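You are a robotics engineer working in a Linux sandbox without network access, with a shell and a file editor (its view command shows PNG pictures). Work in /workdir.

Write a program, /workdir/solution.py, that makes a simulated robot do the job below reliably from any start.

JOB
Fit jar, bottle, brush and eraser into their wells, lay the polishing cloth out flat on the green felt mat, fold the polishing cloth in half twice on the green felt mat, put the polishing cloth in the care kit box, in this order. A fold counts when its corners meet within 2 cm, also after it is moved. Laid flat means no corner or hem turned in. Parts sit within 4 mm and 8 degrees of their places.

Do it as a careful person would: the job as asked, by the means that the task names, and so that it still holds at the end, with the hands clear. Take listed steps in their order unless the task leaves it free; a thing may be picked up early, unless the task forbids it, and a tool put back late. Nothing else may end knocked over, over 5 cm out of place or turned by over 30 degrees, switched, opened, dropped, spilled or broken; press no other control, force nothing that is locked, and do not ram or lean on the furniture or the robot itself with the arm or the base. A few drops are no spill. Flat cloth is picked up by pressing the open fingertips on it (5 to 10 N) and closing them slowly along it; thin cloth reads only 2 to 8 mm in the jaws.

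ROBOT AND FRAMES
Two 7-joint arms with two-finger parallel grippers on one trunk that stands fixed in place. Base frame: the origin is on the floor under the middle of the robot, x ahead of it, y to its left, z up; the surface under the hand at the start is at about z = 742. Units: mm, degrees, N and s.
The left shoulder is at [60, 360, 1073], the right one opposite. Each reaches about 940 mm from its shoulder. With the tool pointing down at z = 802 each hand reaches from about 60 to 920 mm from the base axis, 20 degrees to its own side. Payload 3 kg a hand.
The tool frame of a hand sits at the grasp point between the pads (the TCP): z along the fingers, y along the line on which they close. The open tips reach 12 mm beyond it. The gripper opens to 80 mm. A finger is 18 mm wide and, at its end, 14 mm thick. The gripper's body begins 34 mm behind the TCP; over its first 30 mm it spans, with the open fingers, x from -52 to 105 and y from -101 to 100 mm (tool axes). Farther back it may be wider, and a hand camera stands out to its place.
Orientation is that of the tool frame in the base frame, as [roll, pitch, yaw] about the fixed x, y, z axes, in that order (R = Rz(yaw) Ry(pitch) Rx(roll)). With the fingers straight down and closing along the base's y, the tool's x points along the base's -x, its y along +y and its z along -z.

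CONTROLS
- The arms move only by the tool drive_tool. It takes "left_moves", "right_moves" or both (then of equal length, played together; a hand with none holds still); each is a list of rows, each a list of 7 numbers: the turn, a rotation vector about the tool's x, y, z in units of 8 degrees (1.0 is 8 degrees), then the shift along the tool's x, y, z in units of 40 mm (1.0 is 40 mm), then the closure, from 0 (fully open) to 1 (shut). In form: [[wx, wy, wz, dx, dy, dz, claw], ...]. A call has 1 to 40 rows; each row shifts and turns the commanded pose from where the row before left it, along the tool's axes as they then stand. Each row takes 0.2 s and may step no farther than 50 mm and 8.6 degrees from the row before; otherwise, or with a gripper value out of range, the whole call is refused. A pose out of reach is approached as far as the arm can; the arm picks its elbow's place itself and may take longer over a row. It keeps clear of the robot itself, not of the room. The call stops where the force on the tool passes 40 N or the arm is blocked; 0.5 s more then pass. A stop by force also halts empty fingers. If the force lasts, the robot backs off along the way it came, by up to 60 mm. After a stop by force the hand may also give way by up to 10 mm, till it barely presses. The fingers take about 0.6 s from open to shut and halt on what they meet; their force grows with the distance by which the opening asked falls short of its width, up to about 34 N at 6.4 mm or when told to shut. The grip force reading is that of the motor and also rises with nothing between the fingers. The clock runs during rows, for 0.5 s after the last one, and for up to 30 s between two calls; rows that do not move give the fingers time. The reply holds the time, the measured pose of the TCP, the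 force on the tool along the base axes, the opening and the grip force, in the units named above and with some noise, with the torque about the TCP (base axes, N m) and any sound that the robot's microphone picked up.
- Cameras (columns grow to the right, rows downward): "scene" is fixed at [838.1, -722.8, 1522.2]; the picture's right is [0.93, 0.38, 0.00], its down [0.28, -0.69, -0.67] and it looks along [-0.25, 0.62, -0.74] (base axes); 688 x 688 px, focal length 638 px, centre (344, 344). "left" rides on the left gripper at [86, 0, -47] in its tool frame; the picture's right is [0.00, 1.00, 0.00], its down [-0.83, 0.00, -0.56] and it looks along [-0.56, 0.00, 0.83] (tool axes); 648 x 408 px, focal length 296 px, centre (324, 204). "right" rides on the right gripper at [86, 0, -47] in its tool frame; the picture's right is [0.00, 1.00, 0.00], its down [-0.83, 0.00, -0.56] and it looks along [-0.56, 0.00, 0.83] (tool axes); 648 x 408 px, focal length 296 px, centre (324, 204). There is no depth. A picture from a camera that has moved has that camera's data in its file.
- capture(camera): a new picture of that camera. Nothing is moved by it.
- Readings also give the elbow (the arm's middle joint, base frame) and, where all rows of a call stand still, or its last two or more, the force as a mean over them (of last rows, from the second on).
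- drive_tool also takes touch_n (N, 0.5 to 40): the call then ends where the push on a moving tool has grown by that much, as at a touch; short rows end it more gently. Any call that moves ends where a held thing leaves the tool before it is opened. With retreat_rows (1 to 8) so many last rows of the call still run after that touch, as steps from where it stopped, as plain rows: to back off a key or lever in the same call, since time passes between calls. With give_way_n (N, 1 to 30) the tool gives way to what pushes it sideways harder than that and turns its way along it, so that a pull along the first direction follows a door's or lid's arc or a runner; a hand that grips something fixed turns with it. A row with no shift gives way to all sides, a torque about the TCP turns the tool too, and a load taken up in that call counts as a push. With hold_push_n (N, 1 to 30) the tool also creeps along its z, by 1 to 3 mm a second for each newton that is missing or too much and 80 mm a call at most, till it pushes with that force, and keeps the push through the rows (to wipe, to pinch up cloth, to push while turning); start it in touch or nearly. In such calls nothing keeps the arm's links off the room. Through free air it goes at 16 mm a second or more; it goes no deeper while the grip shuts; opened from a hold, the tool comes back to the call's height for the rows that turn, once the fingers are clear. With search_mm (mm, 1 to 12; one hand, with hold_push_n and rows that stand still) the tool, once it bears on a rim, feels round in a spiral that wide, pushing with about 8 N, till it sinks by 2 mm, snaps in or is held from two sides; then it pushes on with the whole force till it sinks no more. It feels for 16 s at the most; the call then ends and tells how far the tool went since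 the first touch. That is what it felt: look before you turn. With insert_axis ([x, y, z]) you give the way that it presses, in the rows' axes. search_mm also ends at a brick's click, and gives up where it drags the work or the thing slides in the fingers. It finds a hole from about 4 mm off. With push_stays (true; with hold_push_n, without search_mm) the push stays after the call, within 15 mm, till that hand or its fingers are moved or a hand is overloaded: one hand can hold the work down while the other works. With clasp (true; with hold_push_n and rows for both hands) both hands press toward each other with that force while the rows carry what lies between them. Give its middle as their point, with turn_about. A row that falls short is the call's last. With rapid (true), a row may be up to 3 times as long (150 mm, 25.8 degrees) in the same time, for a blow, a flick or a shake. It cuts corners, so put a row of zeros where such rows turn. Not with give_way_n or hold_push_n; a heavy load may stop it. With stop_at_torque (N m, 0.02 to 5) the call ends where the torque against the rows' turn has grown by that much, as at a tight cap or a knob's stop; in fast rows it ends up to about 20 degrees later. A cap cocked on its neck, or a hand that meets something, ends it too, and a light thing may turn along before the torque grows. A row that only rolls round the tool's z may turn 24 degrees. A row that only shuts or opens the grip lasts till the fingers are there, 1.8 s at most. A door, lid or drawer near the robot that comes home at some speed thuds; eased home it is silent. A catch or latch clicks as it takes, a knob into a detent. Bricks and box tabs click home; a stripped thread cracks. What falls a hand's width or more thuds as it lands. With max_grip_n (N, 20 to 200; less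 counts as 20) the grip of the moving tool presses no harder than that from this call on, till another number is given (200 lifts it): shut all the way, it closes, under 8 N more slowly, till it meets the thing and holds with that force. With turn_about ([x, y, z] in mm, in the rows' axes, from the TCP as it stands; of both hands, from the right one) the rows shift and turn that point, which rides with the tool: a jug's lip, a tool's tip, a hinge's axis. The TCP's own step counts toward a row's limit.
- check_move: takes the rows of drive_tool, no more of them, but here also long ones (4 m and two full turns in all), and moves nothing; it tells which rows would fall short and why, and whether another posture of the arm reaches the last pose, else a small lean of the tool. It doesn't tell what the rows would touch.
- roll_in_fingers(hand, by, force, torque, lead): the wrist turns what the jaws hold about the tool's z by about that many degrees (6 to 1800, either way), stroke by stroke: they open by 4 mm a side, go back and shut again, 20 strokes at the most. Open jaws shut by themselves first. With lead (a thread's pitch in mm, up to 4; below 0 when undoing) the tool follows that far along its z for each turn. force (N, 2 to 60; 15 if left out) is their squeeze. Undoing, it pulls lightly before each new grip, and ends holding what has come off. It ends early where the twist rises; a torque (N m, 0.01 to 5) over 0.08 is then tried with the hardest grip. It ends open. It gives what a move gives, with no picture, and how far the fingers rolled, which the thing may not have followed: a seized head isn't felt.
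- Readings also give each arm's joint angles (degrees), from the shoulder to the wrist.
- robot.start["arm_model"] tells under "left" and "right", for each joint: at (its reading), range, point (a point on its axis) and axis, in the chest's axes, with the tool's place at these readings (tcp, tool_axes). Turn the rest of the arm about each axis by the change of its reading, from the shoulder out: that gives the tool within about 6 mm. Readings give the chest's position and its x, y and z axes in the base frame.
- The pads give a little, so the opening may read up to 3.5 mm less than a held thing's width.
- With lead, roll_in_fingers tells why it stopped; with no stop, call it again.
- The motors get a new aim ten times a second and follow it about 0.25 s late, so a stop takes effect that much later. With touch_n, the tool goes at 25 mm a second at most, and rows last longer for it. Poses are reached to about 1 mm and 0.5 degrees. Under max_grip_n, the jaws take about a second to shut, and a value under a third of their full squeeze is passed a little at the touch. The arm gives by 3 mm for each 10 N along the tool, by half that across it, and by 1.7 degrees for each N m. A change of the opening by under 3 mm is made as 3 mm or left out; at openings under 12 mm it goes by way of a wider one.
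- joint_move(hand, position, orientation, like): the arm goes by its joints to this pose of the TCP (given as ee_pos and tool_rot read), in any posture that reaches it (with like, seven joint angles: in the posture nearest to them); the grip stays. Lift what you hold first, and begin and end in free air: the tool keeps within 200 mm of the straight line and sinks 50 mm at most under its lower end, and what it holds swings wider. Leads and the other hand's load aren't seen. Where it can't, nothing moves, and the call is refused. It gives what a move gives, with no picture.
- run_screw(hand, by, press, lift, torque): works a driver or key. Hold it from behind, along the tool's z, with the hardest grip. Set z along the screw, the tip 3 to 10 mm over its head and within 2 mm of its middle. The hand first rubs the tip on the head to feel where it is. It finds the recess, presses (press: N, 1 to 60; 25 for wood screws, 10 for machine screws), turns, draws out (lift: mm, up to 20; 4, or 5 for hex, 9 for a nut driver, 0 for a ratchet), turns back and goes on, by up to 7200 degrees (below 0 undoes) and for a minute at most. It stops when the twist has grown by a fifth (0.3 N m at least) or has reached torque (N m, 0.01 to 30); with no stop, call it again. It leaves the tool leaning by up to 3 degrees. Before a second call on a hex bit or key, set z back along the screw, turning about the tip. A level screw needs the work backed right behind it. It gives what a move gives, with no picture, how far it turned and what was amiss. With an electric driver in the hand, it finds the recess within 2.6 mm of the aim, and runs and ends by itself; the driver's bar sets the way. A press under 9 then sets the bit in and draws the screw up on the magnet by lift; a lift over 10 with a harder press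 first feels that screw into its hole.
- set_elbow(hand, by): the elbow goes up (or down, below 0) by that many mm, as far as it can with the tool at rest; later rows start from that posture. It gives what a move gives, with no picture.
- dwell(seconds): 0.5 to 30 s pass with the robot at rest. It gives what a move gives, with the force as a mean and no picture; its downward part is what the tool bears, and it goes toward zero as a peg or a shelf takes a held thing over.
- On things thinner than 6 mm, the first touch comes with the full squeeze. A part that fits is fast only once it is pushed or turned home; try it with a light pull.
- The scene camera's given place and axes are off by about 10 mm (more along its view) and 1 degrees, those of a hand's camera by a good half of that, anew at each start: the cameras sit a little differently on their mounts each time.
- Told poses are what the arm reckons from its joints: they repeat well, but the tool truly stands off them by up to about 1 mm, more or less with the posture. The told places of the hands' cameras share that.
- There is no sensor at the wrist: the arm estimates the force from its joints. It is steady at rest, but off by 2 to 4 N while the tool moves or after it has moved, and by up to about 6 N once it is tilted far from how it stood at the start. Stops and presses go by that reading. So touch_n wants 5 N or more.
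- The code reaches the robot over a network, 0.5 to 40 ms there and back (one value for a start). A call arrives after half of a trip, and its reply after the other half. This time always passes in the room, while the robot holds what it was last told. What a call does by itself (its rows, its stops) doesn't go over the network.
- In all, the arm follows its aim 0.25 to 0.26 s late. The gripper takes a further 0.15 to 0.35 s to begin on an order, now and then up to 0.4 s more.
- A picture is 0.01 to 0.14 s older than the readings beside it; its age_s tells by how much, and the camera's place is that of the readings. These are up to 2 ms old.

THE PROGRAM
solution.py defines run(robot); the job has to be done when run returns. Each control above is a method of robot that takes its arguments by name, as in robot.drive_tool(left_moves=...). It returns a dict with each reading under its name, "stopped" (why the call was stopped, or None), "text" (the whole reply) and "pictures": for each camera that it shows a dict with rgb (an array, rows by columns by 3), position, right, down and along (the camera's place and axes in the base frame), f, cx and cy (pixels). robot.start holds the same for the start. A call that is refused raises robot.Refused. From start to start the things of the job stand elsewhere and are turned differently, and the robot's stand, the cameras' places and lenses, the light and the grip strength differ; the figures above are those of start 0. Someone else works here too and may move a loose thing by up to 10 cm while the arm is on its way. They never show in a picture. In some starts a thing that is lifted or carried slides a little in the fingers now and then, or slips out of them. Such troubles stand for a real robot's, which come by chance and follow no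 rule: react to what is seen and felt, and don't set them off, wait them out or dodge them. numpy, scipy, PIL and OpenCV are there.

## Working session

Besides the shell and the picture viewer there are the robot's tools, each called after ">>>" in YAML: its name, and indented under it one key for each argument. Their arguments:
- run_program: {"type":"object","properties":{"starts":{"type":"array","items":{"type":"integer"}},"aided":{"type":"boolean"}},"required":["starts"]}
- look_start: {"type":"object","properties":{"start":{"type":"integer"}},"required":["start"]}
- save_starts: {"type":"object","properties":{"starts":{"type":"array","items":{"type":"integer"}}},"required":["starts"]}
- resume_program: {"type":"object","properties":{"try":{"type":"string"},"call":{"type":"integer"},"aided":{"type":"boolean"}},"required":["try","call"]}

Start 0 reads:
clock: 0.0
left_ee_pos: [486.0, 209.7, 1013.2]
left_tool_rot: [180.0, -0.1, -180.0]
left_force: [0.0, 0.0, 0.0]
left_torque: [0.0, 0.0, 0.0]
left_opening: 80.0
left_grip_force: 0.1
left_joint angles: [12.5, -12.2, 6.9, 141.3, 1.9, 50.9, 18.0]
left_elbow: [70.9, 347.0, 1398.9]
right_ee_pos: [537.5, -171.3, 994.9]
right_tool_rot: [180.0, 0.0, -180.0]
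right_force: [0.0, 0.0, 0.0]
right_torque: [0.0, 0.0, 0.0]
right_opening: 80.0
right_grip_force: 0.2
right_joint angles: [17.5, -0.4, 4.1, 131.1, 0.1, 49.3, 21.5]
right_elbow: [135.1, -330.1, 1390.2]
chest position: [-0.0, -0.0, 1073.0]
chest axes: [[1.0, 0.0004, 0.0], [-0.0004, 1.0, 0.0], [0.0, 0.0, 1.0]]
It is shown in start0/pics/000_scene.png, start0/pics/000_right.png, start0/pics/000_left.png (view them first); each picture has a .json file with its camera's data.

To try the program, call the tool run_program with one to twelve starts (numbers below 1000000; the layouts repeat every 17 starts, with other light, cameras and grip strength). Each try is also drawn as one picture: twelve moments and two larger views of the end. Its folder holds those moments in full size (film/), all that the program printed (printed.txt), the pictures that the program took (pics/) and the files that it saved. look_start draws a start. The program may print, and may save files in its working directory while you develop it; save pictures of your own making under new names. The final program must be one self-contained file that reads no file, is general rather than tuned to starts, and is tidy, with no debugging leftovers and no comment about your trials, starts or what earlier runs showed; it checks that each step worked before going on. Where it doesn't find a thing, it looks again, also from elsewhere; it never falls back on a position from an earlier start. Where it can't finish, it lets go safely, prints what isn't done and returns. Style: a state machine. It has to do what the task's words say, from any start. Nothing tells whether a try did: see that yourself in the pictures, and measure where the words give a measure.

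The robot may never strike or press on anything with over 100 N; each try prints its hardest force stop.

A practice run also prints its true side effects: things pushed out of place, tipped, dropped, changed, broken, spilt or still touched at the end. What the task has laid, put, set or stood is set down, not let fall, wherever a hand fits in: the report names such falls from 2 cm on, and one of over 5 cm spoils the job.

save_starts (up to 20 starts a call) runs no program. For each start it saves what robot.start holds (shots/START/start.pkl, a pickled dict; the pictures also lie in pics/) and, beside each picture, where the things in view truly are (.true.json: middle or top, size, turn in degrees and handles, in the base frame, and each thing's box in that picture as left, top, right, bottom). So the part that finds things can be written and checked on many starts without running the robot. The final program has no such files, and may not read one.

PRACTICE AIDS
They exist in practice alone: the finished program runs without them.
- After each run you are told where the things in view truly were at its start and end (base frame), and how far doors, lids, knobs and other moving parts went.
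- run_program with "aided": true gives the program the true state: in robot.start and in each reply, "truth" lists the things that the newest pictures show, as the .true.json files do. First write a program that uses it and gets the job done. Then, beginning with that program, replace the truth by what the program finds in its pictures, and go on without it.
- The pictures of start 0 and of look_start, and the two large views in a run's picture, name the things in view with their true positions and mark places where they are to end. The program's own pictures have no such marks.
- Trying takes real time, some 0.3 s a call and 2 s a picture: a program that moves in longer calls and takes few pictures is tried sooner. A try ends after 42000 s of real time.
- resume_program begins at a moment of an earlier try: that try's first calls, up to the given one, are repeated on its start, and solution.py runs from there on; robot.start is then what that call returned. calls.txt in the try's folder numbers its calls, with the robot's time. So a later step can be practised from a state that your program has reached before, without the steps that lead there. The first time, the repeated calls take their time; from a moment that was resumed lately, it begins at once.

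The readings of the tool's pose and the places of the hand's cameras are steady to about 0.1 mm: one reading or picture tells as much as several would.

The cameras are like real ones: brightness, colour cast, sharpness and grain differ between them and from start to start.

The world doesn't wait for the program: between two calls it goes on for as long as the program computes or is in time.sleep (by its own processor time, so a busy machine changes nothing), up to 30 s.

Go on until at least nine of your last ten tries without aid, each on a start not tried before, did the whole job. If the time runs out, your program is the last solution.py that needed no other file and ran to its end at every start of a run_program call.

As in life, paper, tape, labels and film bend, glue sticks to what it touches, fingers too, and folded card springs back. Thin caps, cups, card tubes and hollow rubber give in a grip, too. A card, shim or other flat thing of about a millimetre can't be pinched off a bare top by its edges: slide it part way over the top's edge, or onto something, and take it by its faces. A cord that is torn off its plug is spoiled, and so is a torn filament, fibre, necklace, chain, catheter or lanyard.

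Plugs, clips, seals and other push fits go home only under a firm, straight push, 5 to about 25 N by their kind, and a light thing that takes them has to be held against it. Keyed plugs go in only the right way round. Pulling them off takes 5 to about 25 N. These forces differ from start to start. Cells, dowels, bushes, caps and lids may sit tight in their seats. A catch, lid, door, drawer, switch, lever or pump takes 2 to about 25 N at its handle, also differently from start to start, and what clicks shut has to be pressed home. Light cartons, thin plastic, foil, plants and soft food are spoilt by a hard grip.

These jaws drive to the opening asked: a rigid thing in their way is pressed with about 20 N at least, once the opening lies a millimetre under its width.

```bash
cd /workdir; ls -laR . | head -50; for f in start0/pics/*.json; do echo $f; cat $f; echo; done; nproc; free -g; python3 -V; pip list 2>/dev/null
```

```text
.:
total 16
drwxr-xr-x  4 agent agent 4096 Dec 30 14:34 .
drwxr-xr-x 22 root  root  4096 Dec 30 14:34 ..
drwxr-xr-x  2 agent agent 4096 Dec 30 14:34 pics
drwxr-xr-x  3 agent agent 4096 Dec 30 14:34 start0

./pics:
total 8
drwxr-xr-x 2 agent agent 4096 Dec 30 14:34 .
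drwxr-xr-x 4 agent agent 4096 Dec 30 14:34 ..

./start0:
total 12
drwxr-xr-x 3 agent agent 4096 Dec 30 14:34 .
drwxr-xr-x 4 agent agent 4096 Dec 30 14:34 ..
drwxr-xr-x 2 agent agent 4096 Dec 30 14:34 pics

./start0/pics:
total 1588
drwxr-xr-x 2 agent agent   4096 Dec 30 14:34 .
drwxr-xr-x 3 agent agent   4096 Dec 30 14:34 ..
-rw-r--r-- 1 agent agent    193 Jan  1  1970 000_left.json
-rw-r--r-- 1 agent agent 455397 Jan  1  1970 000_left.png
-rw-r--r-- 1 agent agent    194 Jan  1  1970 000_right.json
-rw-r--r-- 1 agent agent 417427 Jan  1  1970 000_right.png
-rw-r--r-- 1 agent agent    196 Jan  1  1970 000_scene.json
-rw-r--r-- 1 agent agent 728927 Jan  1  1970 000_scene.png
start0/pics/000_left.json
{"position": [400.6, 209.6, 1061.7], "right": [0.0011, 1.0, 0.0002], "down": [0.8271, -0.0011, 0.5621], "along": [0.5621, -0.0005, -0.8271], "f": 296.0, "cx": 324.0, "cy": 204.0, "age_s": 0.05}
start0/pics/000_right.json
{"position": [451.4, -171.5, 1041.7], "right": [0.0009, 1.0, 0.0011], "down": [0.8261, -0.0014, 0.5635], "along": [0.5635, 0.0004, -0.8261], "f": 296.0, "cx": 324.0, "cy": 204.0, "age_s": 0.029}
start0/pics/000_scene.json
{"position": [838.1, -722.8, 1522.2], "right": [0.9268, 0.3757, 0.0], "down": [0.2791, -0.6885, -0.6694], "along": [-0.2515, 0.6203, -0.7429], "f": 637.6, "cx": 344.0, "cy": 344.0, "age_s": 0.072}
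2
               total        used        free      shared  buff/cache   available
Mem:               3           0           3           0           0           3
Swap:              0           0           0
Python 3.13.15
```

View /workdir/start0/pics/000_scene.png

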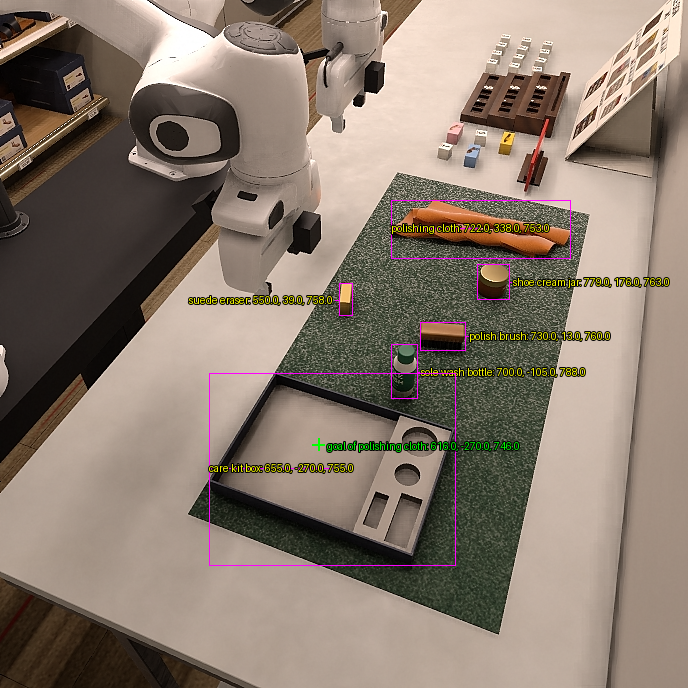

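View /workdir/start0/pics/000_right.png

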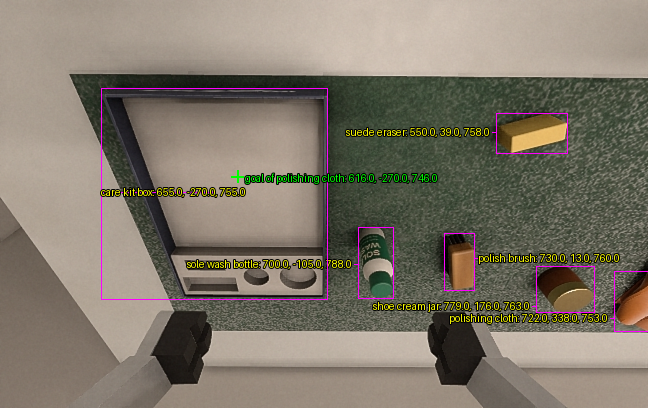

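View /workdir/start0/pics/000_left.png

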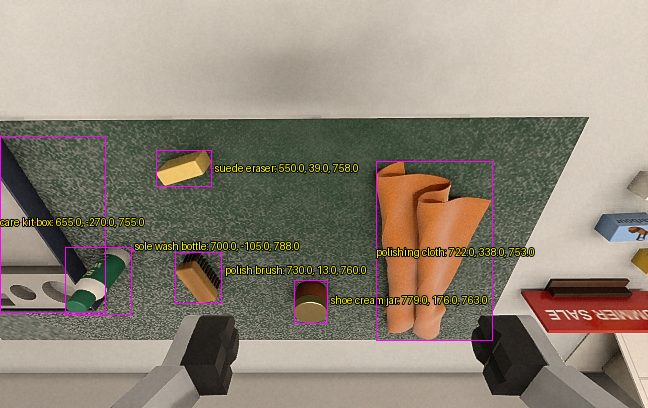

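>>> save_starts:
  starts: [0,1,2,3,4,5,6,7,8,9,10,11,12,13,14,15,16]

```text
shots/0: start.pkl, pics/000_scene.true.json, pics/000_right.true.json, pics/000_left.true.json
shots/1: start.pkl, pics/000_scene.true.json, pics/000_right.true.json, pics/000_left.true.json
shots/2: start.pkl, pics/000_scene.true.json, pics/000_right.true.json, pics/000_left.true.json
shots/3: start.pkl, pics/000_scene.true.json, pics/000_right.true.json, pics/000_left.true.json
shots/4: start.pkl, pics/000_scene.true.json, pics/000_right.true.json, pics/000_left.true.json
shots/5: start.pkl, pics/000_scene.true.json, pics/000_right.true.json, pics/000_left.true.json
shots/6: start.pkl, pics/000_scene.true.json, pics/000_right.true.json, pics/000_left.true.json
shots/7: start.pkl, pics/000_scene.true.json, pics/000_right.true.json, pics/000_left.true.json
shots/8: start.pkl, pics/000_scene.true.json, pics/000_right.true.json, pics/000_left.true.json
shots/9: start.pkl, pics/000_scene.true.json, pics/000_right.true.json, pics/000_left.true.json
shots/10: start.pkl, pics/000_scene.true.json, pics/000_right.true.json, pics/000_left.true.json
shots/11: start.pkl, pics/000_scene.true.json, pics/000_right.true.json, pics/000_left.true.json
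shots/12: start.pkl, pics/000_scene.true.json, pics/000_right.true.json, pics/000_left.true.json
shots/13: start.pkl, pics/000_scene.true.json, pics/000_right.true.json, pics/000_left.true.json
shots/14: start.pkl, pics/000_scene.true.json, pics/000_right.true.json, pics/000_left.true.json
shots/15: start.pkl, pics/000_scene.true.json, pics/000_right.true.json, pics/000_left.true.json
shots/16: start.pkl, pics/000_scene.true.json, pics/000_right.true.json, pics/000_left.true.json
```

```bash
cd /workdir; ls -R shots | head -40; ls pics | head; python3 -c "
import numpy, scipy, cv2, PIL; print(numpy.__version__, scipy.__version__, cv2.__version__, PIL.__version__)"; python3 -c "import matplotlib; print(matplotlib.__version__)"; python3 -c "import mujoco"; which gcc g++ cc
```

```text
shots:
0
1
10
11
12
13
14
15
16
2
3
4
5
6
7
8
9

shots/0:
pics
start.pkl

shots/0/pics:
000_left.json
000_left.png
000_left.true.json
000_right.json
000_right.png
000_right.true.json
000_scene.json
000_scene.png
000_scene.true.json

shots/1:
pics
start.pkl

shots/1/pics:
000_left.json
2.3.5 1.16.1 4.12.0 12.3.0Traceback (most recent call last):
  File "<string>", line 1, in <module>
    import matplotlib; print(matplotlib.__version__)
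    ^^^^^^^^^^^^^^^^^
ModuleNotFoundError: No module named 'matplotlib'
which: no gcc in (/usr/local/sbin:/usr/local/bin:/usr/sbin:/usr/bin:/sbin:/bin)
which: no g++ in (/usr/local/sbin:/usr/local/bin:/usr/sbin:/usr/bin:/sbin:/bin)
which: no cc in (/usr/local/sbin:/usr/local/bin:/usr/sbin:/usr/bin:/sbin:/bin)
```

```bash
cd /workdir; cat shots/0/pics/000_scene.true.json; echo; python3 -c "
import pickle
d=pickle.load(open('shots/0/start.pkl','rb'))
for k,v in d.items():
    if k=='pictures':
        for c,p in v.items(): print(c,{a:(b if a!='rgb' else b.shape) for a,b in p.items()})
    else: print(k,':',v)
"
```

```text
{"time_s": 0.0, "things": [{"name": "shoe cream jar", "centre": [779.0, 176.0, 763.0], "size": [50.0, 50.0, 43.0], "yaw": 117.0, "tilt": 0, "foot_top_z": [742.0, 785.0], "box": [477, 264, 509, 299]}, {"name": "sole wash bottle", "centre": [700.0, -105.0, 788.0], "size": [34.0, 34.0, 92.0], "yaw": -44.0, "tilt": 0, "foot_top_z": [742.0, 834.0], "box": [391, 344, 417, 398]}, {"name": "polish brush", "centre": [730.0, 13.0, 760.0], "size": [72.0, 28.0, 36.0], "yaw": -164.0, "tilt": 0, "foot_top_z": [742.0, 778.0], "box": [420, 322, 465, 350]}, {"name": "suede eraser", "centre": [550.0, 39.0, 758.0], "size": [50.0, 18.0, 32.0], "yaw": -73.0, "tilt": 0, "foot_top_z": [742.0, 774.0], "box": [339, 283, 352, 315]}, {"name": "polishing cloth", "centre": [722.0, 338.0, 753.0], "corners": [[606.0, 411.0, 744.0], [564.0, 259.0, 755.0], [859.0, 306.0, 762.0], [887.0, 401.0, 749.0]], "top_z": 773.0, "own_corners": [[606.0, 411.0, 744.0], [550.0, 291.0, 743.0], [836.0, 298.0, 743.0], [887.0, 401.0, 749.0]], "lies_open": 0.4, "box": [391, 200, 570, 258]}, {"name": "green felt mat", "top": [710.0, 35.0, 742.0], "size": [896.0, 416.0], "yaw": 90.0}, {"name": "care kit box",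 "top": [616.0, -270.0, 746.0], "size": [198.0, 200.0], "yaw": -90.0}, {"name": "care kit box", "centre": [655.0, -270.0, 755.0], "size": [206.0, 286.0, 26.0], "yaw": -90.0, "tilt": 0, "foot_top_z": [742.0, 768.0], "box": [209, 373, 455, 565]}]}
stopped : None
text : clock: 0.0
left_ee_pos: [486.0, 209.7, 1013.2]
left_tool_rot: [180.0, -0.1, -180.0]
left_force: [0.0, 0.0, 0.0]
left_torque: [0.0, 0.0, 0.0]
left_opening: 80.0
left_grip_force: 0.1
left_joint angles: [12.5, -12.2, 6.9, 141.3, 1.9, 50.9, 18.0]
left_elbow: [70.9, 347.0, 1398.9]
right_ee_pos: [537.5, -171.3, 994.9]
right_tool_rot: [180.0, 0.0, -180.0]
right_force: [0.0, 0.0, 0.0]
right_torque: [0.0, 0.0, 0.0]
right_opening: 80.0
right_grip_force: 0.2
right_joint angles: [17.5, -0.4, 4.1, 131.1, 0.1, 49.3, 21.5]
right_elbow: [135.1, -330.1, 1390.2]
chest position: [-0.0, -0.0, 1073.0]
chest axes: [[1.0, 0.0004, 0.0], [-0.0004, 1.0, 0.0], [0.0, 0.0, 1.0]]
clock : 0.0
left_ee_pos : [486.0, 209.7, 1013.2]
left_tool_rot : [180.0, -0.1, -180.0]
left_force : [0.0, 0.0, 0.0]
left_torque : [0.0, 0.0, 0.0]
left_opening : 80.0
left_grip_force : 0.1
left_joint angles : [12.5, -12.2, 6.9, 141.3, 1.9, 50.9, 18.0]
left_elbow : [70.9, 347.0, 1398.9]
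right_ee_pos : [537.5, -171.3, 994.9]
right_tool_rot : [180.0, 0.0, -180.0]
right_force : [0.0, 0.0, 0.0]
right_torque : [0.0, 0.0, 0.0]
right_opening : 80.0
right_grip_force : 0.2
right_joint angles : [17.5, -0.4, 4.1, 131.1, 0.1, 49.3, 21.5]
right_elbow : [135.1, -330.1, 1390.2]
chest position : [-0.0, -0.0, 1073.0]
chest axes : [[1.0, 0.0004, 0.0], [-0.0004, 1.0, 0.0], [0.0, 0.0, 1.0]]
scene {'position': array([ 838.1, -722.8, 1522.2]), 'right': array([0.9268, 0.3757, 0.    ]), 'down': array([ 0.2791, -0.6885, -0.6694]), 'along': array([-0.2515,  0.6203, -0.7429]), 'f': 637.6, 'cx': 344.0, 'cy': 344.0, 'age_s': 0.072, 'rgb': (688, 688, 3)}
right {'position': array([ 451.4, -171.5, 1041.7]), 'right': array([9.0e-04, 1.0e+00, 1.1e-03]), 'down': array([ 0.8261, -0.0014,  0.5635]), 'along': array([ 5.635e-01,  4.000e-04, -8.261e-01]), 'f': 296.0, 'cx': 324.0, 'cy': 204.0, 'age_s': 0.029, 'rgb': (408, 648, 3)}
left {'position': array([ 400.6,  209.6, 1061.7]), 'right': array([1.1e-03, 1.0e+00, 2.0e-04]), 'down': array([ 0.8271, -0.0011,  0.5621]), 'along': array([ 5.621e-01, -5.000e-04, -8.271e-01]), 'f': 296.0, 'cx': 324.0, 'cy': 204.0, 'age_s': 0.05, 'rgb': (408, 648, 3)}
arm_model : {'left': {'at': [12.46, -12.19, 6.89, 141.32, 1.91, 50.85, 17.98], 'range': [[-164.0, 164.0], [-99.0, 99.0], [-164.0, 164.0], [6.0, 174.0], [-164.0, 164.0], [-33.0, 179.0], [-209.0, 119.0]], 'point': [[60.0, 360.0, 0.0], [60.0, 360.0, 0.0], [-5.2, 374.4, 308.9], [70.9, 347.5, 326.2], [402.6, 236.8, 147.4], [402.6, 236.8, 147.4], [486.2, 209.6, 40.3]], 'axis': [[0.0, 0.0, -1.0], [0.2157, 0.9765, 0.0], [0.2063, -0.0456, -0.9774], [0.3287, 0.9441, 0.0253], [-0.737, 0.2396, 0.632], [0.3088, 0.9511, -0.0005], [0.001, 0.0002, 1.0]], 'slides': [False, False, False, False, False, False, False], 'tcp':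 [486.1, 209.5, -59.7], 'tool_axes': [[-1.0, 0.0001, 0.001], [0.0001, 1.0, -0.0002], [-0.001, -0.0002, -1.0]]}, 'right': {'at': [17.46, -0.4, 4.07, 131.09, 0.06, 49.25, 21.49], 'range': [[-164.0, 164.0], [-99.0, 99.0], [-164.0, 164.0], [6.0, 174.0], [-164.0, 164.0], [-33.0, 179.0], [-209.0, 119.0]], 'point': [[60.0, -360.0, 0.0], [60.0, -360.0, 0.0], [57.9, -360.7, 316.0], [134.6, -330.4, 316.6], [455.5, -203.9, 128.7], [455.5, -203.9, 128.7], [537.5, -171.6, 21.8]], 'axis': [[0.0, 0.0, 1.0], [-0.3001, 0.9539, 0.0], [-0.0066, -0.0021, 1.0], [-0.367, 0.9302, -0.0005], [0.7054, 0.2779, -0.6521], [-0.3664, 0.9305, 0.0002], [0.0007, 0.0005, -1.0]], 'slides': [False, False, False, False, False, False, False], 'tcp': [537.6, -171.5, -78.2], 'tool_axes': [[-1.0, -0.0001, -0.0007], [-0.0001, 1.0, 0.0005], [0.0007, 0.0005, -1.0]]}}
```

```bash
cd /workdir; mkdir -p v; cat > mont.py <<'E'
import pickle,numpy as np,cv2,sys
def load(s): return pickle.load(open(f'shots/{s}/start.pkl','rb'))
if __name__=='__main__':
    for part,ss in enumerate([range(0,6),range(6,12),range(12,17)]):
        ims=[]
        for s in ss:
            im=load(s)['pictures']['scene']['rgb'][:,:,::-1].copy()
            cv2.putText(im,str(s),(10,30),0,1,(0,255,255),2); ims.append(im)
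        while len(ims)<6: ims.append(ims[0]*0)
        cv2.imwrite(f'v/sc{part}.jpg',np.vstack([np.hstack(ims[:3]),np.hstack(ims[3:])]))
E
python3 mont.py
```

```text
(no output)
```

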